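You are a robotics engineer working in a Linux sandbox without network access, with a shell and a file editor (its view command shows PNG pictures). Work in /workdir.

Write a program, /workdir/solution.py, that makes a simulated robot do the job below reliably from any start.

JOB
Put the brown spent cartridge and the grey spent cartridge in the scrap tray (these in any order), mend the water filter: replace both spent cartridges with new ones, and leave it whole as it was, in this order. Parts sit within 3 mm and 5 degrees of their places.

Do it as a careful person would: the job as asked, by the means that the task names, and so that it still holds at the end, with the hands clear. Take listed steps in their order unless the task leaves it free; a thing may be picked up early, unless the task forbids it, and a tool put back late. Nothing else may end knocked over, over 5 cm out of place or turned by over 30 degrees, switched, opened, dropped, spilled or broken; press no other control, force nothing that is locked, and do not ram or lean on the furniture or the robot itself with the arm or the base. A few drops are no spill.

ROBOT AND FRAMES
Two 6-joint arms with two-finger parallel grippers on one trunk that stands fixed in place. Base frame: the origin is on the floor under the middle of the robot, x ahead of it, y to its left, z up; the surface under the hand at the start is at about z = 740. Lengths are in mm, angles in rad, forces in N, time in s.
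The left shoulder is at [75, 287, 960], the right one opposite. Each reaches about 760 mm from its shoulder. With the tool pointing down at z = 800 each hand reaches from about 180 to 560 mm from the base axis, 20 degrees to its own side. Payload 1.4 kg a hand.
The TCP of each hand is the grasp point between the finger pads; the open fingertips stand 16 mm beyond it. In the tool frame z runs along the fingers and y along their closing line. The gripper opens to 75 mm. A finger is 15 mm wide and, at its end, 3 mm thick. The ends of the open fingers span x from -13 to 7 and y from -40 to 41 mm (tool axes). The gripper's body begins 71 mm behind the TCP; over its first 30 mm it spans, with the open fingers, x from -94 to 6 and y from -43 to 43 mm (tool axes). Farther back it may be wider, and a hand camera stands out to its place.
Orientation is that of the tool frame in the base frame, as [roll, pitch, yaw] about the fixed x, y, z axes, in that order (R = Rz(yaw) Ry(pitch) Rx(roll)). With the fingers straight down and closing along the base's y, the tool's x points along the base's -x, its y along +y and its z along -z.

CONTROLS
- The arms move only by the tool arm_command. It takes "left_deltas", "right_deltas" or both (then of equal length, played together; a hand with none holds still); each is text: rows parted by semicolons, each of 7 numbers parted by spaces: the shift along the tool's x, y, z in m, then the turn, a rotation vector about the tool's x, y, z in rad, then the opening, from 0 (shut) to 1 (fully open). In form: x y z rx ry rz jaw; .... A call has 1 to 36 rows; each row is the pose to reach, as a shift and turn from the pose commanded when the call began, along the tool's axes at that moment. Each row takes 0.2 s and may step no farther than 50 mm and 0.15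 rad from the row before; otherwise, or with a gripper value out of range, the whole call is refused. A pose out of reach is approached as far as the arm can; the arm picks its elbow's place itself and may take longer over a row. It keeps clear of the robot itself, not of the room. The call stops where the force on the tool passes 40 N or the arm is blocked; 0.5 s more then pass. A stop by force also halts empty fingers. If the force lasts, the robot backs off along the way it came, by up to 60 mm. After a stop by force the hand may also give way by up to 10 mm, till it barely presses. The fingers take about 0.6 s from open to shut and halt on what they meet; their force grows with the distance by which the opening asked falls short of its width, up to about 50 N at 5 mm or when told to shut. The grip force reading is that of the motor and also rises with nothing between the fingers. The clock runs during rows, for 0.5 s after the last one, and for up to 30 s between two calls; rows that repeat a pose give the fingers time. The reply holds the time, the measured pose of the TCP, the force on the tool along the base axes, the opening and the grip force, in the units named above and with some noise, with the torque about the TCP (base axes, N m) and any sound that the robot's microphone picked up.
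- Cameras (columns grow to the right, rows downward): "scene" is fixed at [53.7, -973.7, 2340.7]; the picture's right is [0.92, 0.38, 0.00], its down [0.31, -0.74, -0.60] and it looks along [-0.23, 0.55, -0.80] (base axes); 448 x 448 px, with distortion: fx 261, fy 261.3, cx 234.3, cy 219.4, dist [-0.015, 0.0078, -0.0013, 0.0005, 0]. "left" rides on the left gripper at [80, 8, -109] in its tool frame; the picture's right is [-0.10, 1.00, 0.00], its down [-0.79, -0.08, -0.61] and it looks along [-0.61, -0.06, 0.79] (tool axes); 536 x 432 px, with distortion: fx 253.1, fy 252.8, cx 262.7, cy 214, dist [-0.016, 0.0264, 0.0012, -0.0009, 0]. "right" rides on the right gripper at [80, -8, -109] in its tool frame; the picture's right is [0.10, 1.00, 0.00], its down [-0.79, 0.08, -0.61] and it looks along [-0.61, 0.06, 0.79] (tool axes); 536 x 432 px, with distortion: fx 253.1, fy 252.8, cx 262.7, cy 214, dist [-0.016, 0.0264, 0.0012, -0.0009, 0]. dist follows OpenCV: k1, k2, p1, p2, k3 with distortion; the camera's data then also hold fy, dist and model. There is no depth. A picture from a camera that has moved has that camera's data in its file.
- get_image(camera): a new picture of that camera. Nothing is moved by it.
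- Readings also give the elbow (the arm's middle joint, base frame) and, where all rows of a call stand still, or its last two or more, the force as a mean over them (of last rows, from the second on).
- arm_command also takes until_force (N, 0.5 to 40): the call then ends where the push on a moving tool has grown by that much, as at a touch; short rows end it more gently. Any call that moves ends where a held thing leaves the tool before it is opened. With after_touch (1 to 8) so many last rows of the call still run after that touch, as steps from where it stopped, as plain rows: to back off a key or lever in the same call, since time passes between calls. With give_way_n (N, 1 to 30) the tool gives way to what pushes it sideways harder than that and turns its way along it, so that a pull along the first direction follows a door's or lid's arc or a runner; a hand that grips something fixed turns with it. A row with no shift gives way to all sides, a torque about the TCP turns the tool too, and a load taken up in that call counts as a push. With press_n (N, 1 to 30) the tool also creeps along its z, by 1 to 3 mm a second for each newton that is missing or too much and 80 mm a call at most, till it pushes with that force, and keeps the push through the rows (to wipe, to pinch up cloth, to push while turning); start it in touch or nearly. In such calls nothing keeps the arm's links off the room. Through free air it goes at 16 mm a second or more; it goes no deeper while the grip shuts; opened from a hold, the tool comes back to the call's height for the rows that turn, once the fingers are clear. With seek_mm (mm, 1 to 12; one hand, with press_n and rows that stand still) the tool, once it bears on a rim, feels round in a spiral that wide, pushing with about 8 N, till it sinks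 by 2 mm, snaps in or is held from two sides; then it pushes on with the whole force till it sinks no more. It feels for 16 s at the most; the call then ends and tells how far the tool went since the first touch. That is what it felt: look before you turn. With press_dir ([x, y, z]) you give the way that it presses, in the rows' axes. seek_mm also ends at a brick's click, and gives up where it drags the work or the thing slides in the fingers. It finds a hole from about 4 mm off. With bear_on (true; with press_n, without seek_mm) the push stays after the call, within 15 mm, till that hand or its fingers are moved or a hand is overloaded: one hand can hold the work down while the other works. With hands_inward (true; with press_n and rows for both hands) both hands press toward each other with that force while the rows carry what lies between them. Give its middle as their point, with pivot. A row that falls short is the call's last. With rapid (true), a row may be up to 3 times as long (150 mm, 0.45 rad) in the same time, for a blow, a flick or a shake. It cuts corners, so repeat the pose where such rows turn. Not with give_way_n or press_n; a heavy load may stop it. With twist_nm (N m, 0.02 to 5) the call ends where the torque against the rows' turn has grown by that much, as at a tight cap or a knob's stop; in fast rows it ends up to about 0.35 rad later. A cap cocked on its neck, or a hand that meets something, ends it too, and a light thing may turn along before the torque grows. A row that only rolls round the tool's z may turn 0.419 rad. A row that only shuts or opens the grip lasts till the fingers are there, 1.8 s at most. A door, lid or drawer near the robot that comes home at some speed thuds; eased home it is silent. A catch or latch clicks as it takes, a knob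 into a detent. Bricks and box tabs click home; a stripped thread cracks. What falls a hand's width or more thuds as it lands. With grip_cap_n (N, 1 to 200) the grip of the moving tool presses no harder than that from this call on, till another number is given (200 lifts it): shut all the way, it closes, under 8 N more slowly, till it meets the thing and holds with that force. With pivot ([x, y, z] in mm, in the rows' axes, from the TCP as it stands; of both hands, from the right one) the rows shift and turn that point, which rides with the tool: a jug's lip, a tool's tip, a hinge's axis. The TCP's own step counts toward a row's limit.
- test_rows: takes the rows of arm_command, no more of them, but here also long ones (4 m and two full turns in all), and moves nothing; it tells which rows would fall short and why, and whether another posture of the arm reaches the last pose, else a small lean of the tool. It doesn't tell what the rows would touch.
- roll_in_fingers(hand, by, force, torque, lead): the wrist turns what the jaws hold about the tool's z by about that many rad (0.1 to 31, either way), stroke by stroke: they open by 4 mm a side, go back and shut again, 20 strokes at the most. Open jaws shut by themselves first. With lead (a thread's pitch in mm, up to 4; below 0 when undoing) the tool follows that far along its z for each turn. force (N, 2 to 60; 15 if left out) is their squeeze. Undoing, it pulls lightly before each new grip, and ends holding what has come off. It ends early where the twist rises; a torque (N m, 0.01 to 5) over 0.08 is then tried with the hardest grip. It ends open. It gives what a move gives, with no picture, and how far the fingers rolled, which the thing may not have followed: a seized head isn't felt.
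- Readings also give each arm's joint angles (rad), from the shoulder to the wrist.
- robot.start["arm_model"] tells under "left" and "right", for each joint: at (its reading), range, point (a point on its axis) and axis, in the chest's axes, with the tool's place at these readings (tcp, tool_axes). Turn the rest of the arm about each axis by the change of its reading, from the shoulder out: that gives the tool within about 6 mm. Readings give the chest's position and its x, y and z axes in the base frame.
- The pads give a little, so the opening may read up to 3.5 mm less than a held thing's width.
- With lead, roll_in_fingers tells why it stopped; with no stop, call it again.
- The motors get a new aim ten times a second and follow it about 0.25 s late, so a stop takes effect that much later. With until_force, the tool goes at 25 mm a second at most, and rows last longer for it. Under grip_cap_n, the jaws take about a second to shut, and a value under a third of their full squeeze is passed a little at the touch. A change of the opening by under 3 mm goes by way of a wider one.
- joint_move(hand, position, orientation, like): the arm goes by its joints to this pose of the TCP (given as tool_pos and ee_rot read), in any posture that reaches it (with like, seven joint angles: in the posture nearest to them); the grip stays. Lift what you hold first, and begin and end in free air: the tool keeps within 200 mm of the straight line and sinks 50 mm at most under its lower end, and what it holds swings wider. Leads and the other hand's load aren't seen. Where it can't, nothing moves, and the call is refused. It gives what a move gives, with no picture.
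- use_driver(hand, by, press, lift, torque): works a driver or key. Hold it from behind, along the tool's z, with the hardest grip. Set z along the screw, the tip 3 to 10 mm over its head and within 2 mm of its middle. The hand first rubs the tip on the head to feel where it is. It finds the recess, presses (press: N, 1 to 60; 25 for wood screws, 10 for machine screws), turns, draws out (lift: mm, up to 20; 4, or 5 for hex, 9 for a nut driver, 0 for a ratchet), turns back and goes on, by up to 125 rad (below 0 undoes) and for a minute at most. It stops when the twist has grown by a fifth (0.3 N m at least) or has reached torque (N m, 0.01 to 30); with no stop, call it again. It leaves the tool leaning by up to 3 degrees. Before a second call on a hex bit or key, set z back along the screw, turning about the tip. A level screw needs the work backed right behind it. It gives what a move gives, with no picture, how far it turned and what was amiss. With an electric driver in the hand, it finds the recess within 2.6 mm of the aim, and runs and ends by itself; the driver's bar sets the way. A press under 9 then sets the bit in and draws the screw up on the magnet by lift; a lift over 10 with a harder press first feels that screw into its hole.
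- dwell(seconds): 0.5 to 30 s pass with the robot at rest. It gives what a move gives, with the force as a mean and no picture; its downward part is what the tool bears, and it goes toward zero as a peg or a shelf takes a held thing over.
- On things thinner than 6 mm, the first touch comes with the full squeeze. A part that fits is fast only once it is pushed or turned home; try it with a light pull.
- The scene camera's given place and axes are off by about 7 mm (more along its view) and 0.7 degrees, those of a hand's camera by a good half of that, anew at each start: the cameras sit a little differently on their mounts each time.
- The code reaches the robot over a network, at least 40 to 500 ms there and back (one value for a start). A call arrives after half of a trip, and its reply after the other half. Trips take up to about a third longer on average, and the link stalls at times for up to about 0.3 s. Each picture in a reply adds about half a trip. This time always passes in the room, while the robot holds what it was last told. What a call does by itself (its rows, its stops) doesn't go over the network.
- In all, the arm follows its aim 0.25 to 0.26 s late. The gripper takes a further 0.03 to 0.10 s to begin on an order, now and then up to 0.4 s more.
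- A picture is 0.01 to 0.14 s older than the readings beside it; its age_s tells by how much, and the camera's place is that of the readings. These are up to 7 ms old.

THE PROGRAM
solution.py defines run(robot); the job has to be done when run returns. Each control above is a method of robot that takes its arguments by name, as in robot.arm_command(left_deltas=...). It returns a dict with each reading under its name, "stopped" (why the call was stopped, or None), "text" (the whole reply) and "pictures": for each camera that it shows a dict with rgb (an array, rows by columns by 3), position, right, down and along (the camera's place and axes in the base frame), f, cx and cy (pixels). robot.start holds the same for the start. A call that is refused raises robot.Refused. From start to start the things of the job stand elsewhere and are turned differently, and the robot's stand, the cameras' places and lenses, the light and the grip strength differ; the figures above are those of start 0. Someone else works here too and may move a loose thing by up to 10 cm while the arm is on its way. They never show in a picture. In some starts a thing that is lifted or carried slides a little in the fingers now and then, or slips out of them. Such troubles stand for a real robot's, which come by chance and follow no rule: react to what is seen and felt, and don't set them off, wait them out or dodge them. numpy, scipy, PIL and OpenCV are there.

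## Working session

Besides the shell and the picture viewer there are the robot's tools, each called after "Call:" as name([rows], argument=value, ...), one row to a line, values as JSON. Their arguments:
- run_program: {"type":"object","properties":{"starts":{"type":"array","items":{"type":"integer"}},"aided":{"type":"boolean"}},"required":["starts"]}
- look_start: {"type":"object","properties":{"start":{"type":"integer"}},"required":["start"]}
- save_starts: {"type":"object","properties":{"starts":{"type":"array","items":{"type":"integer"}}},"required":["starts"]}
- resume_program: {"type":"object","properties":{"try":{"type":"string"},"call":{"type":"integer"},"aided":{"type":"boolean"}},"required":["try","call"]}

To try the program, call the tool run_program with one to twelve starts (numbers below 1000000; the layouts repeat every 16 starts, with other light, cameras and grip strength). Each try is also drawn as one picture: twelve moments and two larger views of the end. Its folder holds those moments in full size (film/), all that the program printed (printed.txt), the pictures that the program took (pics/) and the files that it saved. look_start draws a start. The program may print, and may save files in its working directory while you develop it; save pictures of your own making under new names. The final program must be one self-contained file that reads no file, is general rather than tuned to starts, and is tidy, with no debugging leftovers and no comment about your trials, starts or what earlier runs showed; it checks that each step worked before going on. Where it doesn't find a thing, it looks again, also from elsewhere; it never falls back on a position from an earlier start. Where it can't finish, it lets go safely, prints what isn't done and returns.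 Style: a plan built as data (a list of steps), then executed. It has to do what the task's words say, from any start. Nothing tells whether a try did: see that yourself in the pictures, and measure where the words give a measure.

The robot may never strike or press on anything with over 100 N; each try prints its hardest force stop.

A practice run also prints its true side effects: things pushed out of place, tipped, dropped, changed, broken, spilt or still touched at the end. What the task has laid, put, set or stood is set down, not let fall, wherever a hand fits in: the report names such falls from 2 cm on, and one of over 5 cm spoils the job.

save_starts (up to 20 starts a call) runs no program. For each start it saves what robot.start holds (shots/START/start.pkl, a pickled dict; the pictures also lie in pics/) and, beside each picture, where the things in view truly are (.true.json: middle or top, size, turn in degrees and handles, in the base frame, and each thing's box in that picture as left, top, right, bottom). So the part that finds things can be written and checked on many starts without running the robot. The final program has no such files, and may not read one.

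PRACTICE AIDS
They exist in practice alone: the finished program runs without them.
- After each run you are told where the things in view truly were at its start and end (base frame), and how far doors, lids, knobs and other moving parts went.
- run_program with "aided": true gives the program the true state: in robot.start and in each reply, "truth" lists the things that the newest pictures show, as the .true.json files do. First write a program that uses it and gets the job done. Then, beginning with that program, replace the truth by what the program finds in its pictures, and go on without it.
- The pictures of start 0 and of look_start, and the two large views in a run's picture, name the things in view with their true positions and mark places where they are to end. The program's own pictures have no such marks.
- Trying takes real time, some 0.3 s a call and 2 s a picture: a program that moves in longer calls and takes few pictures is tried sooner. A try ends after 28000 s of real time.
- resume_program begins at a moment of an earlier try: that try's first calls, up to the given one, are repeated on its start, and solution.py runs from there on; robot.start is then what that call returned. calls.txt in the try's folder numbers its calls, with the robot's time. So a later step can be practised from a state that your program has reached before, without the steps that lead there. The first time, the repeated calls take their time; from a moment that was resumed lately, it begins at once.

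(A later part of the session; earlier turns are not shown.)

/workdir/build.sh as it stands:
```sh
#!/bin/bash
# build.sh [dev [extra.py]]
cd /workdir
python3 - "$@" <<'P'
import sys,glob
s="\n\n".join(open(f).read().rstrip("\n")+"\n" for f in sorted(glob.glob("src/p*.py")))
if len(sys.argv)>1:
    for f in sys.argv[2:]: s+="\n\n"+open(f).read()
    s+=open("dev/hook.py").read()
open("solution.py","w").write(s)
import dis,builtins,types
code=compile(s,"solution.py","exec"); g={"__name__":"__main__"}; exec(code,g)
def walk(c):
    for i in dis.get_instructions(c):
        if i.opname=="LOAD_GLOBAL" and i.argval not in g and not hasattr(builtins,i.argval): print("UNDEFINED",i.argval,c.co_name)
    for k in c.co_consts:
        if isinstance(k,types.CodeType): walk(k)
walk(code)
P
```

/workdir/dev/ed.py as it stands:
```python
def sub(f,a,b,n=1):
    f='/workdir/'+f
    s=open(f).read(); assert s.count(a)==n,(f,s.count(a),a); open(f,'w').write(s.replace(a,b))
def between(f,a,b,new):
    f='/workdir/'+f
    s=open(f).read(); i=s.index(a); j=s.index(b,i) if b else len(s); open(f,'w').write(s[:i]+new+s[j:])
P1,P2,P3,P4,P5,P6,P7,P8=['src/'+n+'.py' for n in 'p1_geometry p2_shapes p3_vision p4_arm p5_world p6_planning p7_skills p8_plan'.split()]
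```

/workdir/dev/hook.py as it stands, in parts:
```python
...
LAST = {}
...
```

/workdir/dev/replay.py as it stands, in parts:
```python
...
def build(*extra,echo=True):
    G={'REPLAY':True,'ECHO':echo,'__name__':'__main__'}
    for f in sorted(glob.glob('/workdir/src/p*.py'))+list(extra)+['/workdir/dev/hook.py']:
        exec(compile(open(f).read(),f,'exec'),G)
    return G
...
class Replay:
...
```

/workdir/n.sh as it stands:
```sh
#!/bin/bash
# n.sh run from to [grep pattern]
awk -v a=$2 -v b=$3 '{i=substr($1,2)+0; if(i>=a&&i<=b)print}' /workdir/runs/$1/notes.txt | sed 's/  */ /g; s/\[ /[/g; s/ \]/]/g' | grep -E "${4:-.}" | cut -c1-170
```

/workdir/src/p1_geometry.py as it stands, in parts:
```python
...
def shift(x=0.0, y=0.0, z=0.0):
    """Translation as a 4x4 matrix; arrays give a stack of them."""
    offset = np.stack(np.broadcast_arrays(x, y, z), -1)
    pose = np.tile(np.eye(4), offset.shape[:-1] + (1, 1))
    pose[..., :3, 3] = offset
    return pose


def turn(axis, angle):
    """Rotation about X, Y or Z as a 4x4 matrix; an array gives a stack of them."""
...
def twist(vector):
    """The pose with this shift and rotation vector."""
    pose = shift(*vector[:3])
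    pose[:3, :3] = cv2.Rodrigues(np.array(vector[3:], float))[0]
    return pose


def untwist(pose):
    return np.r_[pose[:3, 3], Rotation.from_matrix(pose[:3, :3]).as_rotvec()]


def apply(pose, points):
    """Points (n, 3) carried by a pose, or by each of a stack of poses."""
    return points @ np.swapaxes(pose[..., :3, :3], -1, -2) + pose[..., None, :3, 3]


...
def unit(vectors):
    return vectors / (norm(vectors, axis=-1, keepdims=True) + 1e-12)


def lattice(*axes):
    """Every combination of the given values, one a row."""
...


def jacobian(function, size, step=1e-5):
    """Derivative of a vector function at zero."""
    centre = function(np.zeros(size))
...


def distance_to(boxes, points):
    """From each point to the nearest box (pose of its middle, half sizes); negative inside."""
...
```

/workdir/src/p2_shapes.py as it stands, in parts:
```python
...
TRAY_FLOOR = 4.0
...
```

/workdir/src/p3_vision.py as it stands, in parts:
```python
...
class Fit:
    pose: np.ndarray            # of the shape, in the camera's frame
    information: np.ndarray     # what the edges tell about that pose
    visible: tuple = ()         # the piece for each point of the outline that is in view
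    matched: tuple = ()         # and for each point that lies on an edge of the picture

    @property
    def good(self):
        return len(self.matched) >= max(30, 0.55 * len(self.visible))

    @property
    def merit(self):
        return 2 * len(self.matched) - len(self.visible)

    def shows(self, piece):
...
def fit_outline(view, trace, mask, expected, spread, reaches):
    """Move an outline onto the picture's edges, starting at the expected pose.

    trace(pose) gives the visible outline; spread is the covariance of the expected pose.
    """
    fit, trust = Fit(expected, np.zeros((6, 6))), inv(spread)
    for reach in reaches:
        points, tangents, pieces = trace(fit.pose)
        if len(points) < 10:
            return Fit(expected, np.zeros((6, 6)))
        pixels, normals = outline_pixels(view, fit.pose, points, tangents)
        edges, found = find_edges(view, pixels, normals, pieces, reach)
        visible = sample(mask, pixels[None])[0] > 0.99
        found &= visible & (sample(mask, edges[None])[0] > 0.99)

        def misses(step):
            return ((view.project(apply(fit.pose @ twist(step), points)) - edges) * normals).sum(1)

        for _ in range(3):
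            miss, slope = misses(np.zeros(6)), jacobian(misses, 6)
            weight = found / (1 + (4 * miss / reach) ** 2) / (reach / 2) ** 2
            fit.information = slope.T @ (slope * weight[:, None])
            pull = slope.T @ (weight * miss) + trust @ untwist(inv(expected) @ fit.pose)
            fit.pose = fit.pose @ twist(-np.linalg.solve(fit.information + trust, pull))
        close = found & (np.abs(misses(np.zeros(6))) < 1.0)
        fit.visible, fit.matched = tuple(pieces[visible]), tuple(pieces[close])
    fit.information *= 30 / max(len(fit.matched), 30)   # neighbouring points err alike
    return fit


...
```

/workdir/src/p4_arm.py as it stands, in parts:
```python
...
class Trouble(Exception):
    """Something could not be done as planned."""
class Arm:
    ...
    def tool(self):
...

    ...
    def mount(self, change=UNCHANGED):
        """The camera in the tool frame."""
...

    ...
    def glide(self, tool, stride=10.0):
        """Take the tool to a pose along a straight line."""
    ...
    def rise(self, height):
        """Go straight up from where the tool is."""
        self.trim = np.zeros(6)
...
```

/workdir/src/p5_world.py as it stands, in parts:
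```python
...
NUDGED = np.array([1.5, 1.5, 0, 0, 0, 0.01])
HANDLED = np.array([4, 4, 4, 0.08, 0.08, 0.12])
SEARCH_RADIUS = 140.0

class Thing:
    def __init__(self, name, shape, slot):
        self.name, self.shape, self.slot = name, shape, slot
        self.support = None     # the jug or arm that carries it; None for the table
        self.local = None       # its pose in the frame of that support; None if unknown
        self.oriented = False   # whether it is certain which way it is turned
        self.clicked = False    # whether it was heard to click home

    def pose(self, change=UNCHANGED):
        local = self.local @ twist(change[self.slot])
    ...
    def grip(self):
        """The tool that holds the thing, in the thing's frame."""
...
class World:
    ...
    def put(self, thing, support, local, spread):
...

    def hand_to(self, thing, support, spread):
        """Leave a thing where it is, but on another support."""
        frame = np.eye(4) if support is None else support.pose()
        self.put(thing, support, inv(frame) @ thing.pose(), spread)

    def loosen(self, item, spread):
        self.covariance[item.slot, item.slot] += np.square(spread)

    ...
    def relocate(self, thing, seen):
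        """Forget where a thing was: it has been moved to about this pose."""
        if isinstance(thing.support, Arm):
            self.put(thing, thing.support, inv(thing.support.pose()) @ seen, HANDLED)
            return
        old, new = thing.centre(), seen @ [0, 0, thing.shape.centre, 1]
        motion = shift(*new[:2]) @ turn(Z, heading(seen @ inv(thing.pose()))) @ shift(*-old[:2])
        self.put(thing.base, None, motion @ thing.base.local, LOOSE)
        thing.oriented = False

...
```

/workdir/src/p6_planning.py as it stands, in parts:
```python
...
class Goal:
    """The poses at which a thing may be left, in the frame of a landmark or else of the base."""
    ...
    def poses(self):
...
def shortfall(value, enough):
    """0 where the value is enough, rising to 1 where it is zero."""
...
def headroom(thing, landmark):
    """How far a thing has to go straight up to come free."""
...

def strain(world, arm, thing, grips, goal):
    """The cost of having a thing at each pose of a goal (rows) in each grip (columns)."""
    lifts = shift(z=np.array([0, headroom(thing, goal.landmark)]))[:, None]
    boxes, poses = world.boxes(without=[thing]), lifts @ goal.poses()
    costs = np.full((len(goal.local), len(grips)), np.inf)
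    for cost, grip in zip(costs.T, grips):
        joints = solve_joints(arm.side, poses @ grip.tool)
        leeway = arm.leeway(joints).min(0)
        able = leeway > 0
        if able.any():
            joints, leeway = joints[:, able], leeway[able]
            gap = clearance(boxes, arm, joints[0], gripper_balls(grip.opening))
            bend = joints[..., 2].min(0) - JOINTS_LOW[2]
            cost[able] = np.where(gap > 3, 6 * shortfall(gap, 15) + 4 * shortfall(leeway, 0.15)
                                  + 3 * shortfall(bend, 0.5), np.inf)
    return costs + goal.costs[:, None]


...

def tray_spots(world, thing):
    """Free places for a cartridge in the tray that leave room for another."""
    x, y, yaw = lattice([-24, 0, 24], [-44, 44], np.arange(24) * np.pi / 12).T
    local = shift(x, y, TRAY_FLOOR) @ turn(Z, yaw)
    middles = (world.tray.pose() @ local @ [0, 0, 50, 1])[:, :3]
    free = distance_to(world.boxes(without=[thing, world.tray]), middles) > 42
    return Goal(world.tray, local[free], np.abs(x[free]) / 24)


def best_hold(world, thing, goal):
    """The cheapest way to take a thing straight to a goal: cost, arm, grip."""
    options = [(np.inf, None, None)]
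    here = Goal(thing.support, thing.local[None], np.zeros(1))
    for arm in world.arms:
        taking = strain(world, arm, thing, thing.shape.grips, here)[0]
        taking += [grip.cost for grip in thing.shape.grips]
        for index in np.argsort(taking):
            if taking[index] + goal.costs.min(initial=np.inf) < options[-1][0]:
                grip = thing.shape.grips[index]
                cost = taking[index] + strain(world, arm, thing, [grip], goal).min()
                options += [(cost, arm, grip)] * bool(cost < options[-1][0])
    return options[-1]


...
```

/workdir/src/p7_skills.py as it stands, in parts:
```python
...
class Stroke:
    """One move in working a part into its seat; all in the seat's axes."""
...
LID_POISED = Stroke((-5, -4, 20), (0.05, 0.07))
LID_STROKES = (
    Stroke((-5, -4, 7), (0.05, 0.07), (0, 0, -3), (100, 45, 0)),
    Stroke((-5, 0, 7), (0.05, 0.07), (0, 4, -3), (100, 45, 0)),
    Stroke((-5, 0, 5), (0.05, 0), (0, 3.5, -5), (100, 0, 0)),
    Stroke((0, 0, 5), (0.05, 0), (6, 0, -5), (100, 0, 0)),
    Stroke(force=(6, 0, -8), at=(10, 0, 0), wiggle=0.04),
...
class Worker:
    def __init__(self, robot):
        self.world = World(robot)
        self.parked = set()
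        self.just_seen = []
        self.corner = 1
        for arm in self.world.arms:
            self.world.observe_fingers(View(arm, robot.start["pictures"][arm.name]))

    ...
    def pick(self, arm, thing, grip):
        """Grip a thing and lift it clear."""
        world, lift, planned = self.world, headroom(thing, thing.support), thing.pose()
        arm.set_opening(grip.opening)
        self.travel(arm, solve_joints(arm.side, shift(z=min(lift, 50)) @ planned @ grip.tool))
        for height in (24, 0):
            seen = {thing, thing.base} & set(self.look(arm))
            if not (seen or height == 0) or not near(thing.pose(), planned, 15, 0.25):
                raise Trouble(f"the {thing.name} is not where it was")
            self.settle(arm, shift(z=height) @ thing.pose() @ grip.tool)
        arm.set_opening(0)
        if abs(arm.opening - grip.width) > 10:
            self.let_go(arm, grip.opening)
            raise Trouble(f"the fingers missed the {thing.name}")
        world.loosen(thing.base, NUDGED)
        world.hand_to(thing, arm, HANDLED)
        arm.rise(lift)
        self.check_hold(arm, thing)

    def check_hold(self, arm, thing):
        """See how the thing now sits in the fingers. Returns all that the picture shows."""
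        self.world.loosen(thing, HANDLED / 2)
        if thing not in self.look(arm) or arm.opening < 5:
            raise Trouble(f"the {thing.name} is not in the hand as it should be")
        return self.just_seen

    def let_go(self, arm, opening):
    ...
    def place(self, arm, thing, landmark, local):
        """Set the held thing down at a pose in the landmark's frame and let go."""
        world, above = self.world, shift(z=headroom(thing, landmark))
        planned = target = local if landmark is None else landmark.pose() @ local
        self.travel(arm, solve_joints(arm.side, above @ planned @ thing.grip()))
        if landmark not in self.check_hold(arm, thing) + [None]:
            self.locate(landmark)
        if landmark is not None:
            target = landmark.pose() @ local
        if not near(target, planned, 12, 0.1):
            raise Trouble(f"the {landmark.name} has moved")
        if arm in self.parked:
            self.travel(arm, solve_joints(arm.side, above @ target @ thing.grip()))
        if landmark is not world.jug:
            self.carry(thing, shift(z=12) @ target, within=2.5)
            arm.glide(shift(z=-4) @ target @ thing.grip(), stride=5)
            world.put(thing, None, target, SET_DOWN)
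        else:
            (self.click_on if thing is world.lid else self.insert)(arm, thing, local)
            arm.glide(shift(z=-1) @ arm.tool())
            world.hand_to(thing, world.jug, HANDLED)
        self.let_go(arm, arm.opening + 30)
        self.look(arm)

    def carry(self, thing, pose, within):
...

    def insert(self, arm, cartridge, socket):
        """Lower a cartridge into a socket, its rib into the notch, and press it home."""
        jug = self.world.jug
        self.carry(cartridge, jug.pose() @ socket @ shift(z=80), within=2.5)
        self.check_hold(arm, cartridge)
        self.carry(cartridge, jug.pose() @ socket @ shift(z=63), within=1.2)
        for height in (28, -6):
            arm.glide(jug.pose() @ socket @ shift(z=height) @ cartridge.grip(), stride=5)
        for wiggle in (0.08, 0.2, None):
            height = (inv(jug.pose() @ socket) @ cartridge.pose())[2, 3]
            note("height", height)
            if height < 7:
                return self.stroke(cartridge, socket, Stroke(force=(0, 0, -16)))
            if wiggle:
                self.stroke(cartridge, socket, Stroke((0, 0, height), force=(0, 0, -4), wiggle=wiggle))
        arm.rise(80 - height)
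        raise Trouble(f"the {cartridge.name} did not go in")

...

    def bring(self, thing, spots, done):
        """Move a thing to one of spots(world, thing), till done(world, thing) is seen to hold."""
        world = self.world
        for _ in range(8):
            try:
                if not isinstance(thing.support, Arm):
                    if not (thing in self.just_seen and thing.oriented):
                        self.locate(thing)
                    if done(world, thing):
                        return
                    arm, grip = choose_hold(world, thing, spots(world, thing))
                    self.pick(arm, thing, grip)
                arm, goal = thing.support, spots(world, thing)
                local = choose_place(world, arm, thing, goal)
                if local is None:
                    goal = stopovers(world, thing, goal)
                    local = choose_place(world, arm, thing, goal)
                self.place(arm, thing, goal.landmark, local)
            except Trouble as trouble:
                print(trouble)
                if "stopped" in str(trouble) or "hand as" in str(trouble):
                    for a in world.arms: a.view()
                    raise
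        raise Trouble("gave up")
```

View /workdir/runs/027_start17/film.png

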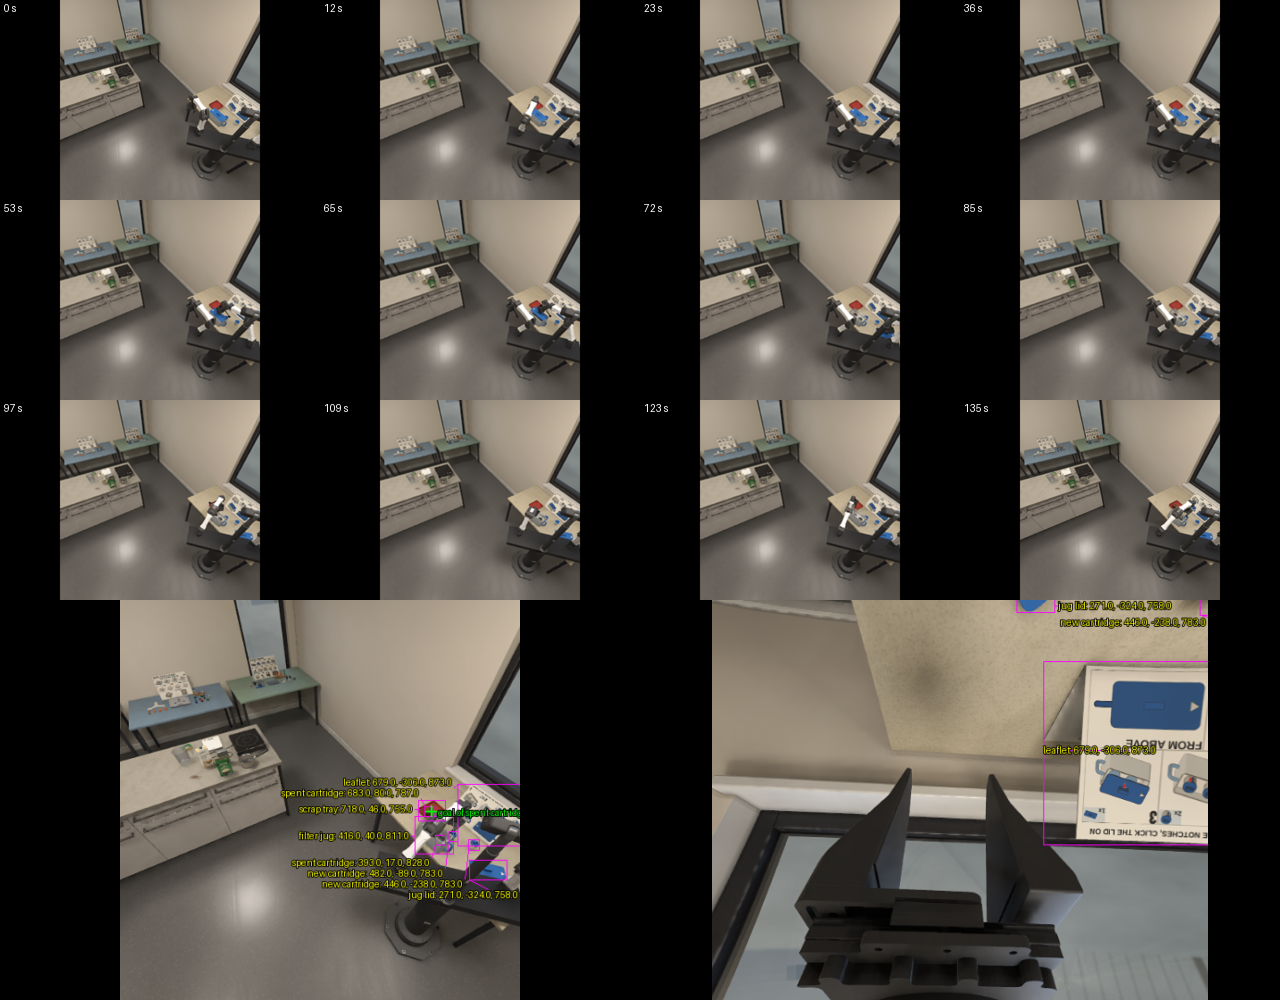

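```bash
cd /workdir/dev; python3 - <<'E'
from ed import *
sub(P6,'''def strain(world, arm, thing, grips, goal):''','''def strain(world, arm, thing, grips, goal, more_boxes=()):''')
sub(P6,'''    boxes, poses = world.boxes(without=[thing]), lifts @ goal.poses()
''','''    boxes, poses = [*world.boxes(without=[thing]), *more_boxes], lifts @ goal.poses()
''')
between(P6,'def tray_spots','def best_hold','''def tray_spots(world, thing):
    """Free places for a cartridge in the tray; the first one has to leave a place within reach."""
    places = lattice([-35, 35], [-52, -18, 18, 52], [TRAY_FLOOR])
    local = shift(*places.T)[:, None] @ turn(Z, np.arange(24) * np.pi / 12)
    middles = apply(world.tray.pose(), places + [0, 0, 50])

    def spots(boxes, costs=0.0):
        gap = distance_to(boxes, middles) - 28
        costs = np.where(gap > 0, costs + 3 * shortfall(gap, 30), np.inf)
        free = costs < np.inf
        return Goal(world.tray, local[free].reshape(-1, 4, 4), np.repeat(costs[free], 24))

    boxes, onward = world.boxes(without=[thing, world.tray]), np.zeros(len(places))
    if (distance_to(boxes, middles) > 0).all():
        grips = [grip for grip in thing.shape.grips if grip.cost < 5][::2]
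        for index, pose in enumerate(world.tray.pose() @ local[:, 0]):
            taken = [(pose @ frame, half) for frame, half in thing.shape.boxes]
            onward[index] = min(strain(world, arm, thing, grips, spots(taken), taken).min(initial=30)
                                for arm in world.arms)
    return spots(boxes, onward - onward.min())


''')
E
cat > t_plan.py <<'E'
import sys,time
from replay import *
G=build(echo=False); rb=Replay(sys.argv[1],int(sys.argv[2]))
try: G['run'](rb)
except End: pass
globals().update({k:v for k,v in G.items() if not k.startswith('__')})
w=LAST['worker'].world
exec(sys.argv[3])
E
python3 t_plan.py 027_start17 54 "
t=time.time(); g=tray_spots(w,w.cartridges[0]); print(time.time()-t); print(np.c_[g.poses()[::24,:2,3],g.costs[::24]]); print(best_hold(w,w.cartridges[0],g)[:2])
print([round(np.degrees(np.pi-lean(x.tool))) for x in [g for g in w.cartridges[0].shape.grips if g.cost<5][::2]])"
```

```text
0.19976019859313965
[[706.5 106.    1.4]
 [730.3  81.8   1.4]
 [755.5  56.1   0. ]
 [779.3  31.8   0. ]
 [656.6  57.    3.4]
 [680.4  32.8   3.3]
 [705.6   7.1   1.7]
 [729.4 -17.2   0. ]]
(np.float64(9.58776844329525), <__main__.Arm object at 0x7f3f5d2ef8c0>)
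[50, 30, 10, 10, 30, 50, 50, 30, 10, 10, 30, 50, 50, 30, 10, 10, 30, 50, 50, 30, 10, 10, 30, 50]
```

```bash
cd /workdir/dev; python3 - <<'E'
from ed import *
sub(P6,'''if grip.cost < 5][::2]''','''if grip.width < 15]''')
E
cd ..; ./build.sh dev
```

```text
(no output)
```

Call:
run_program(starts=[17,18], aided=true)

```text
start 17: the program ran to its end; ended at 422 s after 216 calls; force stops 0; side effects: none; picture: runs/028_start17/film.png
truly, at the start (base frame, mm): spent cartridge middle [451.0, 85.0, 828.0], turned -131.0 degrees; scrap tray top [718.0, 46.0, 744.0], turned -135.0 degrees; spent cartridge middle [393.0, 17.0, 828.0], turned -131.0 degrees; filter jug middle [416.0, 40.0, 811.0], turned -131.0 degrees; new cartridge middle [482.0, -89.0, 783.0], turned -77.0 degrees; new cartridge middle [446.0, -238.0, 783.0], turned 112.0 degrees; jug lid middle [432.0, 59.0, 894.0], turned -131.0 degrees
truly, at the end (base frame, mm): spent cartridge middle [652.0, 60.0, 787.0], turned -136.0 degrees; spent cartridge middle [700.0, 11.0, 787.0], turned -148.0 degrees; filter jug middle [416.0, 40.0, 811.0], turned -131.0 degrees; new cartridge middle [392.0, 17.0, 828.0], turned -131.0 degrees; new cartridge middle [451.0, 85.0, 828.0], turned -130.0 degrees; jug lid middle [432.0, 59.0, 894.0], turned -131.0 degrees

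start 18: the program ran to its end; ended at 475 s after 261 calls; force stops 0; side effects: none; picture: runs/028_start18/film.png
truly, at the start (base frame, mm): scrap tray top [308.0, 293.0, 744.0], turned -45.0 degrees; spent cartridge middle [454.0, 0.0, 828.0], turned -37.0 degrees; filter jug middle [429.0, 22.0, 811.0], turned -37.0 degrees; new cartridge middle [476.0, 187.0, 783.0], turned 168.0 degrees; new cartridge middle [633.0, -109.0, 783.0], turned 23.0 degrees; jug lid middle [409.0, 37.0, 894.0], turned -37.0 degrees; scrap tray middle [308.0, 293.0, 755.0], turned -45.0 degrees
truly, at the end (base frame, mm): spent cartridge middle [367.0, 307.0, 787.0], turned -105.0 degrees; spent cartridge middle [293.0, 234.0, 787.0], turned -102.0 degrees; filter jug middle [414.0, 23.0, 811.0], turned -28.0 degrees; new cartridge middle [363.0, 47.0, 828.0], turned -27.0 degrees; new cartridge middle [452.0, 197.0, 783.0], turned -65.0 degrees; jug lid middle [655.0, -329.0, 758.0], turned -46.0 degrees; scrap tray middle [308.0, 293.0, 755.0], turned -45.0 degrees; leaflet middle [716.0, 238.0, 873.0], turned -42.0 degrees
the second new cartridge did not go in
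the second new cartridge did not go in
the second new cartridge did not go in
the second new cartridge did not go in
the jug has moved
<run_path>.Trouble: gave up
```

```bash
cd /workdir; ./n.sh 028_start17 0 300 'PICK|PLACE|HEARD|TROUBLE|stroke|height|RELOC|cpu'; echo; ./n.sh 028_start18 0 300 'PICK|PLACE|HEARD|TROUBLE|stroke|height|RELOC|cpu'
```

```text
[25] RELOCATED lid [425.5 65. 893.5] -131.3 lean 0.0 | err [-6.5 6. -0.5] -0.3 tilt 0
[25] RELOCATED first new c [446.4 -235.6 782.9] 0.0 lean 0.0 | err [0.4 2.4 -0.1] -112.0 tilt 0
[27] PICK right lid w18 tilt 30 head -0 t=46.1
[36] HEARD pop STOPPED None
[37] PLACE right lid None
[50] PICK left front spent cartridge w32 tilt 50 head -90 t=88.0
[60] PLACE left front spent cartridge tray
[71] PICK right rear spent cartridge w12 tilt 60 head -0 t=123.5
[82] PLACE right rear spent cartridge tray
[95] RELOCATED first new c [447.8 -239.6 783.] 111.3 lean 0.0 | err [1.8 -1.6 0.] -0.7 tilt 0
[95] PICK right first new cartridge w12 tilt 0 head -0 t=170.3
[106] PLACE right first new cartridge None
[113] PICK left first new cartridge w32 tilt 20 head -90 t=200.2
[124] PLACE left first new cartridge jug
[134] height 0.2407251908782655
[135] stroke [0. -1.8 -2.] [-0.4 -0.4 0.2] F [-0.3 0.2 14.1] 
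[153] RELOCATED second new [484.2 -92.8 782.5] -76.9 lean 0.1 | err [2.2 -3.8 -0.5] 0.1 tilt 0
[153] PICK right second new cartridge w12 tilt 20 head -0 t=286.4
[163] PLACE right second new cartridge jug
[176] height 1.8900035006606686
[177] stroke [1.8 -1.7 -0.4] [0. 0.1 -0.1] F [1.1 0.7 14.6] 
[183] PICK right lid w18 tilt 30 head -0 t=343.8
[193] PLACE right lid jug
[206] stroke [-4.1 4.3 9.8] [4.3 2.9 -0.] F [4.5 3.9 5.2] 
[207] stroke [-4.2 -3. 9.4] [3.3 2.9 0.] F [3. -3.1 2.] 
[208] stroke [-4. -2.9 5.7] [-0. 2.9 -0.1] F [1.5 -2.7 1.9] 
[209] stroke [3.8 1.7 3.2] [0.4 1.7 -0.3] F [6.4 6.6 4.1] 
[210] stroke [5.4 0.2 -0.4] [-0.1 -0.9 -0.1] F [4.7 4.7 7.1] 
[211] HEARD snap STOPPED None
[211] stroke [3.5 -1. -2.3] [-0.1 -0.7 -0.1] F [-0.2 -1.4 14.] 
[216] cpu 25

[26] RELOCATED lid [406.8 36.8 893.5] -36.8 lean 0.0 | err [-2.2 -0.2 -0.5] 0.2 tilt 0
[28] PICK right lid w49 tilt 40 head -90 t=47.2
[37] HEARD pop STOPPED None
[38] PLACE right lid None
[52] PICK left front spent cartridge w12 tilt 10 head 180 t=86.9
[55] RELOCATED first new c [474.6 188.5 782.9] 167.8 lean 0.0 | err [-1.4 1.5 -0.1] -0.2 tilt 0
[62] PLACE left front spent cartridge tray
[72] PICK left rear spent cartridge w12 tilt 30 head 180 t=124.6
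[83] PLACE left rear spent cartridge tray
[95] PICK left first new cartridge w12 tilt 0 head -0 t=174.0
[105] PLACE left first new cartridge None
[112] PICK left first new cartridge w12 tilt 10 head 180 t=203.9
[121] PLACE left first new cartridge jug
[131] height 0.9042623381873227
[132] stroke [-1.1 -0.2 -1.1] [-0.2 0. 0.2] F [-0.2 0.2 13.2] 
[139] PICK right second new cartridge w12 tilt 40 head 180 t=256.8
[149] PLACE right second new cartridge None
[156] PICK left second new cartridge w12 tilt 30 head 180 t=280.8
[167] PLACE left second new cartridge jug
[179] height 27.886192198439062
[180] stroke [-1.9 -1.2 18.] [-0.1 0.6 0.] F [-0.7 1. -1.4] 
[180] height 18.011969457885016
[181] stroke [-9.8 -2. 5.7] [-0.3 2. -1.3] F [2.5 -0.8 -0.2] 
[181] height 5.735448959771588
[182] stroke [-11.5 -1.7 -3.1] [-0.1 2.1 -1.1] F [1.9 -1.4 17.2] 
[186] PICK left second new cartridge w12 tilt 30 head 180 t=338.8
[196] PLACE left second new cartridge jug
[207] height 28.57214422292418
[208] stroke [-5.5 -1.7 19.7] [-0.5 1.2 -0.2] F [1.6 -0.9 -0.6] 
[208] height 19.734266158039304
[209] stroke [-10.9 -0.1 8.4] [0. 2.2 -1.5] F [-1.1 2. -1.] 
[209] height 8.445978696996576
[210] TROUBLE the second new cartridge did not go in
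[210] PLACE left second new cartridge jug
[223] height 53.62148099219894
[224] stroke [6.7 -0.4 55.5] [-0.2 -1.3 -0.8] F [-1.2 0.7 1.8] 
[224] height 55.50039895247278
[225] stroke [5.8 0.5 55.8] [-0.1 -1.1 -0.4] F [1.5 -0.9 3.5] 
[225] height 55.80191062986512
[226] TROUBLE the second new cartridge did not go in
[226] PLACE left second new cartridge jug
[235] height 53.833078594157996
[236] stroke [-5.6 0.1 41.3] [0. 1.4 -0.3] F [-0.1 0.6 -1.7] 
[236] height 41.30926783839914
[237] stroke [-7.5 -1. 28.4] [0.3 1.9 -2.1] F [-0.3 1.6 -1.7] 
[237] height 28.366009088447754
[238] TROUBLE the second new cartridge did not go in
[238] PLACE left second new cartridge jug
[248] height 53.62397449790603
[249] stroke [-6.7 -0.2 38.5] [-0.2 1.7 -0.4] F [1. -0.5 -1.5] 
[249] height 38.482767622057736
[250] stroke [-8.2 -0.8 26.7] [-0.2 1.8 -0.3] F [-1.2 1.5 -1.1] 
[250] height 26.74366396523726
[251] TROUBLE the second new cartridge did not go in
[251] PLACE left second new cartridge jug
[253] RELOCATED jug [491. -14.6 811.] -27.7 lean 0.4 | err [77. -37.6 0.] 0.3 tilt 0
[253] TROUBLE the jug has moved
[253] PLACE left second new cartridge None
[261] TROUBLE gave up
[261] cpu 28
```

```bash
cd /workdir; ./n.sh 028_start18 121 136 'glide|first|jug'; ./n.sh 028_start18 167 187 'glide|second|jug'; ./n.sh 028_start18 210 224 'glide|second|jug'
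```

```text
[121] see l 87/89 d203 x0 o1 first new c [149.1 515.2 833.] -1.2 lean 0.7 | err [-2.9 -1.8 3.] -0.2 tilt 1
[121] PLACE left first new cartridge jug
[123] see l 297/298 d362 x2 o1 jug [425.6 23.5 811.2] -36.6 lean 0.3 | err [-3.4 1.5 0.2] 0.4 tilt 0
[123] see l 85/88 d203 x0 o1 first new c [377.3 53.5 942.6] -37.1 lean 1.1 | err [-1.7 2.5 1.6] -0.1 tilt 1
[124] glide l [379.8 58.3 948.7] miss [-1.3 -0.7 -5.4] [0.3 0.8 -0.3] F [2. -0.9 -0.7] w 11.5
[125] glide l [379.8 58.3 948.7] miss [-0.5 0.1 -2.9] [0.2 0.3 -0.1] F [2.1 -1.9 -1.5] w 11.5
[126] see l 337/339 d327 x3 o1 jug [426. 23.6 811.2] -36.6 lean 0.4 | err [-3. 1.6 0.2] 0.4 tilt 0
[126] see l 84/88 d202 x0 o1 first new c [378.1 54.5 905.9] -36.7 lean 0.9 | err [-1.9 2.5 1.9] 0.3 tilt 1
[127] glide l [380.1 58.4 931.6] miss [-1.2 -0.2 -0.7] [0.1 0.3 -0.1] F [1.2 -1.2 -0.7] w 11.5
[128] glide l [380.1 58.4 931.6] miss [-1.2 -0.2 -0.7] [0.1 0.3 -0.1] F [-1.4 0.9 -1.] w 11.5
[129] glide l [380.1 58.4 931.6] miss [0.1 -0. -0.6] [0.1 -0.2 0.2] F [0.7 -0.5 -1.4] w 11.5
[130] glide l [379.9 58.4 896.6] miss [0. 1.3 5.7] [-0.1 -0.4 0.3] F [-0.1 -0.3 -0.2] w 11.5
[131] glide l [379.7 58.4 862.6] miss [-0.1 0.7 6.9] [-0.1 -0.5 0.3] F [0.1 0.1 1.6] w 11.5
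[133] glide l [378.9 59.2 866.5] miss [1.2 0.4 2.8] [-0.3 -0.3 0.3] F [2.6 -1.5 0.7] w 11.5
[135] glide l [380.1 59.6 914.3] miss [-0.4 0.1 -2.6] [0.3 0.3 -0.2] F [-1.1 0.6 -1.1] w 41.4
[136] see l 329/350 d296 x1 o1 jug [426.1 23.5 811.2] -36.5 lean 0.4 | err [-2.9 1.5 0.2] 0.5 tilt 0
[136] see l 96/98 d241 x0 o1 first new c [378.4 54.8 829.1] -35.9 lean 0.5 | err [-2.6 1.8 1.1] 0.1 tilt 0
[167] see l 80/86 d187 x0 o1 second new [418.6 -148.3 820.6] -45.0 lean 1.8 | err [-1.4 0.7 1.6] -1.0 tilt 2
[167] PLACE left second new cartridge jug
[169] see l 185/186 d308 x2 o1 jug [426.4 24.1 811.1] -36.5 lean 0.3 | err [-2.6 2.1 0.1] 0.5 tilt 0
[169] see l 50/51 d187 x0 o1 second new [449.8 1.8 942.] -36.7 lean 1.5 | err [-0.2 3.8 0.] -0.7 tilt 2
[170] glide l [451.8 6.1 948.4] miss [-2.7 1.4 -5.4] [0.8 1.1 -0.3] F [-4.2 2.3 -2.2] w 11.6
[171] glide l [451.8 6.1 948.4] miss [-1. 0.3 -4.6] [0.4 0.5 0.] F [0.5 -1.9 -1.6] w 11.6
[172] glide l [451.8 6.1 948.4] miss [-1.1 0.4 -3.] [0.3 0.4 -0.1] F [0.3 -0.8 -1.7] w 11.6
[173] glide l [451.8 6.1 948.4] miss [-0.1 0.1 0.] [0. 0. -0.1] F [1.7 -1.7 -1.1] w 11.6
[174] see l 227/230 d272 x1 o1 jug [426.3 24.2 811.1] -36.5 lean 0.4 | err [-2.7 2.2 0.1] 0.5 tilt 0
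[174] see l 55/55 d187 x1 o1 second new [451.1 1.8 908.4] -40.6 lean 0.4 | err [-1.9 3.8 0.4] -4.6 tilt 0
[175] glide l [451.8 6.1 931.3] miss [1.1 0.5 3.6] [-0.1 -0.3 -0.2] F [1.3 -1. -0.8] w 11.6
[176] glide l [451.8 6.1 931.3] miss [0.6 0.4 1.8] [-0.2 -0.2 -0.1] F [1.5 -1.4 -0.4] w 11.6
[177] glide l [451.8 6.1 931.3] miss [0.1 0.4 0.7] [-0.1 -0.1 0.] F [2.2 -1. -0.7] w 11.6
[178] glide l [451.6 6.1 896.3] miss [-0.4 -0.3 4.2] [-0.3 -0.2 -0.] F [-0.7 -0.2 -0.4] w 11.6
[179] glide l [451.3 6.2 862.3] miss [-0.9 0.4 33.8] [-1.2 -1.3 0.3] F [-1.2 1.4 12.9] w 11.6
[183] glide l [443.6 9.9 864.3] miss [1. -1.7 4.1] [-0.3 -0.5 0.1] F [-1.4 1.7 -0.3] w 11.6
[185] glide l [446.6 6.9 914.3] miss [-0.8 1. -5.2] [0.4 0.5 0.1] F [-0.3 1.2 -1.3] w 41.5
[186] see l 309/349 d237 x26 o1 jug [426.1 23.8 811.1] -36.3 lean 0.4 | err [4.1 -0.2 0.1] -1.3 tilt 0
[186] see l 89/91 d220 x1 o1 second new [444.5 4.3 828.5] -32.9 lean 0.6 | err [-2.5 1.3 0.5] 0.1 tilt 0
[186] PICK left second new cartridge w12 tilt 30 head 180 t=338.8
[210] glide l [442.3 11.4 949.6] miss [-2.6 2.2 -9.4] [1. 1.2 0.] F [1. -0.7 -0.7] w 11.5
[210] TROUBLE the second new cartridge did not go in
[210] PLACE left second new cartridge jug
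[212] see l 165/189 d307 x5 o1 jug [422.8 25.1 811.1] -35.0 lean 0.4 | err [4.8 -0.9 0.1] -1.0 tilt 0
[212] see l 57/59 d190 x2 o1 second new [446. 4. 939.3] -36.0 lean 0.5 | err [-2. 3. 1.3] -6.0 tilt 1
[213] glide l [449.8 7. 949.5] miss [-3.2 1.2 -1.2] [0.7 0.4 -0.3] F [-2.6 2. -1.] w 11.5
[214] glide l [449.8 7. 949.5] miss [-1. 0.8 -2.3] [0.5 0.6 0.] F [-1.3 2.3 -1.8] w 11.5
[215] glide l [449.8 7. 949.5] miss [0. -0.4 -2.6] [0.2 0.2 -0.] F [0.7 0.1 -1.6] w 11.5
[216] see l 214/232 d274 x8 o1 jug [422.9 25.3 811.1] -34.7 lean 0.4 | err [4.9 -0.7 0.1] -0.7 tilt 0
[216] see l 65/68 d190 x0 o1 second new [449.5 2.6 905.6] -34.2 lean 0.4 | err [-0.5 4.6 0.6] -4.2 tilt 0
[217] glide l [449.6 7.2 932.6] miss [0.3 -0.7 1.2] [-0.3 0. 0.3] F [0.4 -1.6 0.6] w 11.5
[218] glide l [449.6 7.2 932.6] miss [0.3 -0.7 1.2] [-0.3 0. 0.3] F [0.1 -0.5 -1.1] w 11.5
[219] glide l [449.6 7.2 932.6] miss [-0.5 0.3 -1.8] [0.1 0.2 -0.1] F [0.3 -0.9 0.6] w 11.5
[220] glide l [449.6 7.2 932.6] miss [-0.3 0.5 -1.9] [0.1 0.2 -0.2] F [-1.5 1.6 -0.8] w 11.5
[221] glide l [449.6 7.2 932.6] miss [-0.2 0.6 -1.8] [0.1 0.2 -0.1] F [-0.8 -0.7 -1.4] w 11.5
[222] glide l [449.4 7.2 897.6] miss [2.8 -2.3 27.1] [-1.5 -1.7 -0.1] F [1.8 -0.6 9.2] w 11.5
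[223] glide l [449.2 7.3 863.6] miss [8.3 -6.9 59.] [-3.7 -4.5 -0.3] F [-4.7 3.5 18.4] w 11.5
```

```bash
cd /workdir/dev; python3 - <<'E'
from ed import *
sub(P5,'''SEARCH_RADIUS = ''','''# The same along and about the axes of the tool that holds it.
GRIPPED = np.array([3, 3, 3, 0.012, 0.08, 0.012])
SLID = np.array([2, 0.2, 2, 0.002, 0.04, 0.002])
SEARCH_RADIUS = ''')
between(P5,'    def hand_to(','    def loosen(','''    def hold(self, thing, arm, pose):
        """A thing is in the fingers at about this pose; their flat pads set it square."""
        held = inv(arm.tool()) @ pose
        across = unit(held[:3, :3] @ np.round(held[Y, :3]))
        squared = twist(np.r_[0, 0, 0, np.cross(across, [0, 1, 0])]) @ held
        self.put(thing, arm, inv(arm.mount()) @ squared, 0)
        self.let_slide(thing, GRIPPED)

    def let_slide(self, thing, spread):
        grip = thing.grip()
        slope = jacobian(lambda step: untwist(grip @ twist(step) @ inv(grip)), 6) * spread
        self.covariance[np.ix_(thing.slot, thing.slot)] += slope @ slope.T

''')
sub(P5,'''            self.put(thing, thing.support, inv(thing.support.pose()) @ seen, HANDLED)
''','''            self.hold(thing, thing.support, seen)
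''')
sub(P5,'''        self.clicked = False    # whether it was heard to click home
''','''        self.clicked = False    # whether it was heard to click home
        self.refusals = 0       # how often it would not go into its seat
''')
sub(P7,'''        world.hand_to(thing, arm, HANDLED)
''','''        world.hold(thing, arm, thing.pose())
''')
sub(P7,'''        self.world.loosen(thing, HANDLED / 2)
''','''        self.world.let_slide(thing, SLID)
''')
sub(P7,'''        self.corner = 1
''','')
between(P7,'''            (self.click_on if thing''','''        self.let_go(arm, arm.opening + 30)''','''            self.seat(arm, thing, local)
''')
between(P7,'    def insert(','    def bring(','''    def seat(self, arm, thing, seat):
        """Work the held thing into its seat in the jug, or else draw it back."""
        world = self.world
        home = (self.click_on if thing is world.lid else self.insert)(arm, thing, seat)
        world.loosen(world.jug, NUDGED if home else 3 * NUDGED)
        if not home:
            thing.refusals += 1
            top = (world.jug.pose() @ seat)[2, 3] + headroom(thing, world.jug)
            arm.rise(top - thing.pose()[2, 3])
            raise Trouble(f"the {thing.name} did not go home")
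        arm.glide(shift(z=-1) @ arm.tool())
        world.put(thing, world.jug, inv(world.jug.pose()) @ thing.pose(), HANDLED)

    def insert(self, arm, cartridge, socket):
        """Lower a cartridge into a socket and press it down. Returns whether it went in."""
        jug, socket = self.world.jug, socket @ turn(Z, (0, 0, 0.05, -0.05)[cartridge.refusals % 4])
        self.carry(cartridge, jug.pose() @ socket @ shift(z=80), within=2.5)
        self.check_hold(arm, cartridge)
        home = jug.pose() @ socket
        self.carry(cartridge, home @ shift(z=63), within=1.2)
        for height in (34, 10, -6):
            arm.glide(home @ shift(z=height) @ cartridge.grip(), stride=5)
            if (inv(home) @ cartridge.pose())[2, 3] > height + 14:
                return False
        self.stroke(cartridge, socket, Stroke(force=(0, 0, -12)))
        return True

    def click_on(self, arm, lid, seat):
        """Work the lid into the jug and press it down. Returns whether it clicked."""
        side, arm.heard = (-1) ** lid.refusals, ""
        self.carry(lid, self.world.jug.pose() @ seat @ LID_POISED.pose(side), within=1.5)
        for stroke in LID_STROKES:
            self.stroke(lid, seat, stroke, side)
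        lid.clicked = "snap" in arm.heard or "click" in arm.heard
        return lid.clicked

''')
sub(P7,"for _ in range(8):\n            try","for _ in range(12):\n            try")
sub(P3,'''    matched: tuple = ()         # and for each point that lies on an edge of the picture
''','''    matched: tuple = ()         # and for each point that lies on an edge of the picture
    lopsided: bool = False      # whether only the edges along the shape match, or those across it
''')
sub(P3,'''        return len(self.matched) >= max(30, 0.55 * len(self.visible))''','''        return len(self.matched) >= max(30, 0.55 * len(self.visible)) and not self.lopsided''')
sub(P3,'''        fit.visible, fit.matched = tuple(pieces[visible]), tuple(pieces[close])
''','''        fit.visible, fit.matched = tuple(pieces[visible]), tuple(pieces[close])
        fit.lopsided = any(close[group].sum() < 0.4 * group.sum() - 3
                           for group in visible & (np.abs(tangents.T[:2]) > 0.9))
''')
E
cd ..; ./build.sh dev
```

```text
(no output)
```

Call:
run_program(starts=[18,19,20,21,22,23], aided=true)

```text
start 18: the program ran to its end; ended at 403 s after 228 calls; force stops 0; side effects: none; picture: runs/029_start18/film.png
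truly, at the start (base frame, mm): scrap tray top [308.0, 293.0, 744.0], turned -45.0 degrees; spent cartridge middle [454.0, 0.0, 828.0], turned -37.0 degrees; filter jug middle [429.0, 22.0, 811.0], turned -37.0 degrees; new cartridge middle [476.0, 187.0, 783.0], turned 168.0 degrees; new cartridge middle [633.0, -109.0, 783.0], turned 23.0 degrees; jug lid middle [409.0, 37.0, 894.0], turned -37.0 degrees; scrap tray middle [308.0, 293.0, 755.0], turned -45.0 degrees
truly, at the end (base frame, mm): spent cartridge middle [366.0, 307.0, 787.0], turned -106.0 degrees; spent cartridge middle [293.0, 234.0, 787.0], turned -105.0 degrees; filter jug middle [429.0, 22.0, 811.0], turned -37.0 degrees; new cartridge middle [382.0, 53.0, 828.0], turned -37.0 degrees; new cartridge middle [454.0, -1.0, 828.0], turned -37.0 degrees; jug lid middle [409.0, 36.0, 894.0], turned -37.0 degrees; scrap tray middle [308.0, 293.0, 755.0], turned -45.0 degrees

start 19: the program ran to its end; ended at 165 s after 87 calls; force stops 0; side effects: wf spent is still touched; picture: runs/029_start19/film.png
truly, at the start (base frame, mm): spent cartridge middle [427.0, -24.0, 828.0], turned -40.0 degrees; scrap tray top [449.0, 223.0, 744.0], turned -45.0 degrees; filter jug middle [473.0, -58.0, 811.0], turned -40.0 degrees; new cartridge middle [698.0, -92.0, 783.0], turned 38.0 degrees; new cartridge middle [539.0, 74.0, 783.0], turned -100.0 degrees; jug lid middle [454.0, -42.0, 894.0], turned -40.0 degrees; scrap tray middle [449.0, 223.0, 755.0], turned -45.0 degrees
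truly, at the end (base frame, mm): spent cartridge middle [507.0, 236.0, 787.0], turned -90.0 degrees; spent cartridge middle [491.0, -84.0, 938.0], turned -40.0 degrees; filter jug middle [473.0, -58.0, 811.0], turned -40.0 degrees; new cartridge middle [698.0, -92.0, 783.0], turned 38.0 degrees; new cartridge middle [539.0, 74.0, 783.0], turned -100.0 degrees; jug lid middle [337.0, 402.0, 758.0], turned 46.0 degrees; scrap tray middle [449.0, 223.0, 755.0], turned -45.0 degrees; leaflet middle [752.0, 242.0, 873.0], turned -46.0 degrees
the rear spent cartridge is not in the hand as it should be
<run_path>.Trouble: the rear spent cartridge is not in the hand as it should be

start 20: the program ran to its end; ended at 402 s after 193 calls; force stops 0; side effects: none; picture: runs/029_start20/film.png
truly, at the start (base frame, mm): spent cartridge middle [380.0, -61.0, 828.0], turned -24.0 degrees; scrap tray top [308.0, 293.0, 744.0], turned -45.0 degrees; spent cartridge middle [462.0, -98.0, 828.0], turned -24.0 degrees; filter jug middle [433.0, -82.0, 811.0], turned -24.0 degrees; new cartridge middle [487.0, 143.0, 783.0], turned -40.0 degrees; new cartridge middle [644.0, -58.0, 783.0], turned 55.0 degrees; jug lid middle [411.0, -72.0, 894.0], turned -24.0 degrees; scrap tray middle [308.0, 293.0, 755.0], turned -45.0 degrees; leaflet middle [701.0, 168.0, 873.0], turned -41.0 degrees
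truly, at the end (base frame, mm): spent cartridge middle [367.0, 308.0, 787.0], turned -105.0 degrees; spent cartridge middle [300.0, 236.0, 787.0], turned 60.0 degrees; filter jug middle [433.0, -82.0, 811.0], turned -24.0 degrees; new cartridge middle [381.0, -62.0, 828.0], turned -24.0 degrees; new cartridge middle [463.0, -99.0, 828.0], turned -24.0 degrees; jug lid middle [715.0, -293.0, 758.0], turned 22.0 degrees; scrap tray middle [308.0, 293.0, 755.0], turned -45.0 degrees
the second new cartridge is not where it was
the lid is not where it was
no hand can take the lid there
no hand can take the lid there
no hand can take the lid there
no hand can take the lid there
no hand can take the lid there
no hand can take the lid there
no hand can take the lid there
no hand can take the lid there
no hand can take the lid there
no hand can take the lid there
no hand can take the lid there
<run_path>.Trouble: gave up

start 21: the program ran to its end; ended at 423 s after 226 calls; force stops 0; side effects: none; picture: runs/029_start21/film.png
truly, at the start (base frame, mm): spent cartridge middle [414.0, -17.0, 828.0], turned -49.0 degrees; scrap tray top [378.0, 223.0, 744.0], turned -45.0 degrees; spent cartridge middle [473.0, -84.0, 828.0], turned -49.0 degrees; filter jug middle [453.0, -57.0, 811.0], turned -49.0 degrees; new cartridge middle [512.0, 116.0, 783.0], turned 103.0 degrees; new cartridge middle [673.0, -160.0, 783.0], turned -29.0 degrees; jug lid middle [437.0, -39.0, 894.0], turned -49.0 degrees; scrap tray middle [378.0, 223.0, 755.0], turned -45.0 degrees; leaflet middle [657.0, 284.0, 873.0], turned -52.0 degrees
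truly, at the end (base frame, mm): spent cartridge middle [439.0, 238.0, 787.0], turned -105.0 degrees; spent cartridge middle [364.0, 162.0, 787.0], turned -60.0 degrees; filter jug middle [454.0, -58.0, 811.0], turned -48.0 degrees; jug lid middle [437.0, -40.0, 894.0], turned -49.0 degrees
the lid did not go home

start 22: the program ran to its end; ended at 460 s after 211 calls; force stops 0; side effects: none; picture: runs/029_start22/film.png
truly, at the start (base frame, mm): spent cartridge middle [489.0, -160.0, 828.0], turned -40.0 degrees; scrap tray top [378.0, 223.0, 744.0], turned -45.0 degrees; filter jug middle [534.0, -194.0, 811.0], turned -40.0 degrees; new cartridge middle [579.0, -35.0, 783.0], turned 130.0 degrees; new cartridge middle [473.0, 53.0, 783.0], turned 51.0 degrees; jug lid middle [515.0, -178.0, 894.0], turned -40.0 degrees; scrap tray middle [378.0, 223.0, 755.0], turned -45.0 degrees
truly, at the end (base frame, mm): spent cartridge middle [393.0, 186.0, 787.0], turned 45.0 degrees; spent cartridge middle [319.0, 213.0, 787.0], turned 45.0 degrees; filter jug middle [535.0, -194.0, 811.0], turned -40.0 degrees; new cartridge middle [559.0, -218.0, 828.0], turned -40.0 degrees; new cartridge middle [490.0, -160.0, 828.0], turned -40.0 degrees; jug lid middle [516.0, -178.0, 894.0], turned -40.0 degrees; scrap tray middle [378.0, 223.0, 755.0], turned -45.0 degrees
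the first new cartridge is not where it was

start 23: the program ran to its end; ended at 188 s after 114 calls; force stops 0; side effects: none; picture: runs/029_start23/film.png
truly, at the start (base frame, mm): spent cartridge middle [444.0, -74.0, 828.0], turned -66.0 degrees; scrap tray top [308.0, 293.0, 744.0], turned -45.0 degrees; spent cartridge middle [481.0, -157.0, 828.0], turned -66.0 degrees; filter jug middle [470.0, -125.0, 811.0], turned -66.0 degrees; new cartridge middle [492.0, 92.0, 783.0], turned -19.0 degrees; new cartridge middle [681.0, -83.0, 783.0], turned 156.0 degrees; jug lid middle [460.0, -103.0, 894.0], turned -66.0 degrees; scrap tray middle [308.0, 293.0, 755.0], turned -45.0 degrees
truly, at the end (base frame, mm): spent cartridge middle [368.0, 306.0, 787.0], turned -75.0 degrees; spent cartridge middle [299.0, 232.0, 787.0], turned -30.0 degrees; filter jug middle [470.0, -125.0, 811.0], turned -66.0 degrees; new cartridge middle [637.0, 57.0, 766.0], turned 50.0 degrees; new cartridge middle [681.0, -83.0, 783.0], turned 156.0 degrees; jug lid middle [692.0, -302.0, 758.0], turned -92.0 degrees; leaflet middle [723.0, 250.0, 873.0], turned -44.0 degrees; scrap tray middle [308.0, 293.0, 755.0], turned -45.0 degrees
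stopped in row 8 (left hand): the held thing left the tool; the commanded pose is now the measured one
<run_path>.Trouble: stopped in row 8 (left hand): the held thing left the tool; the commanded pose is now the measured one
```

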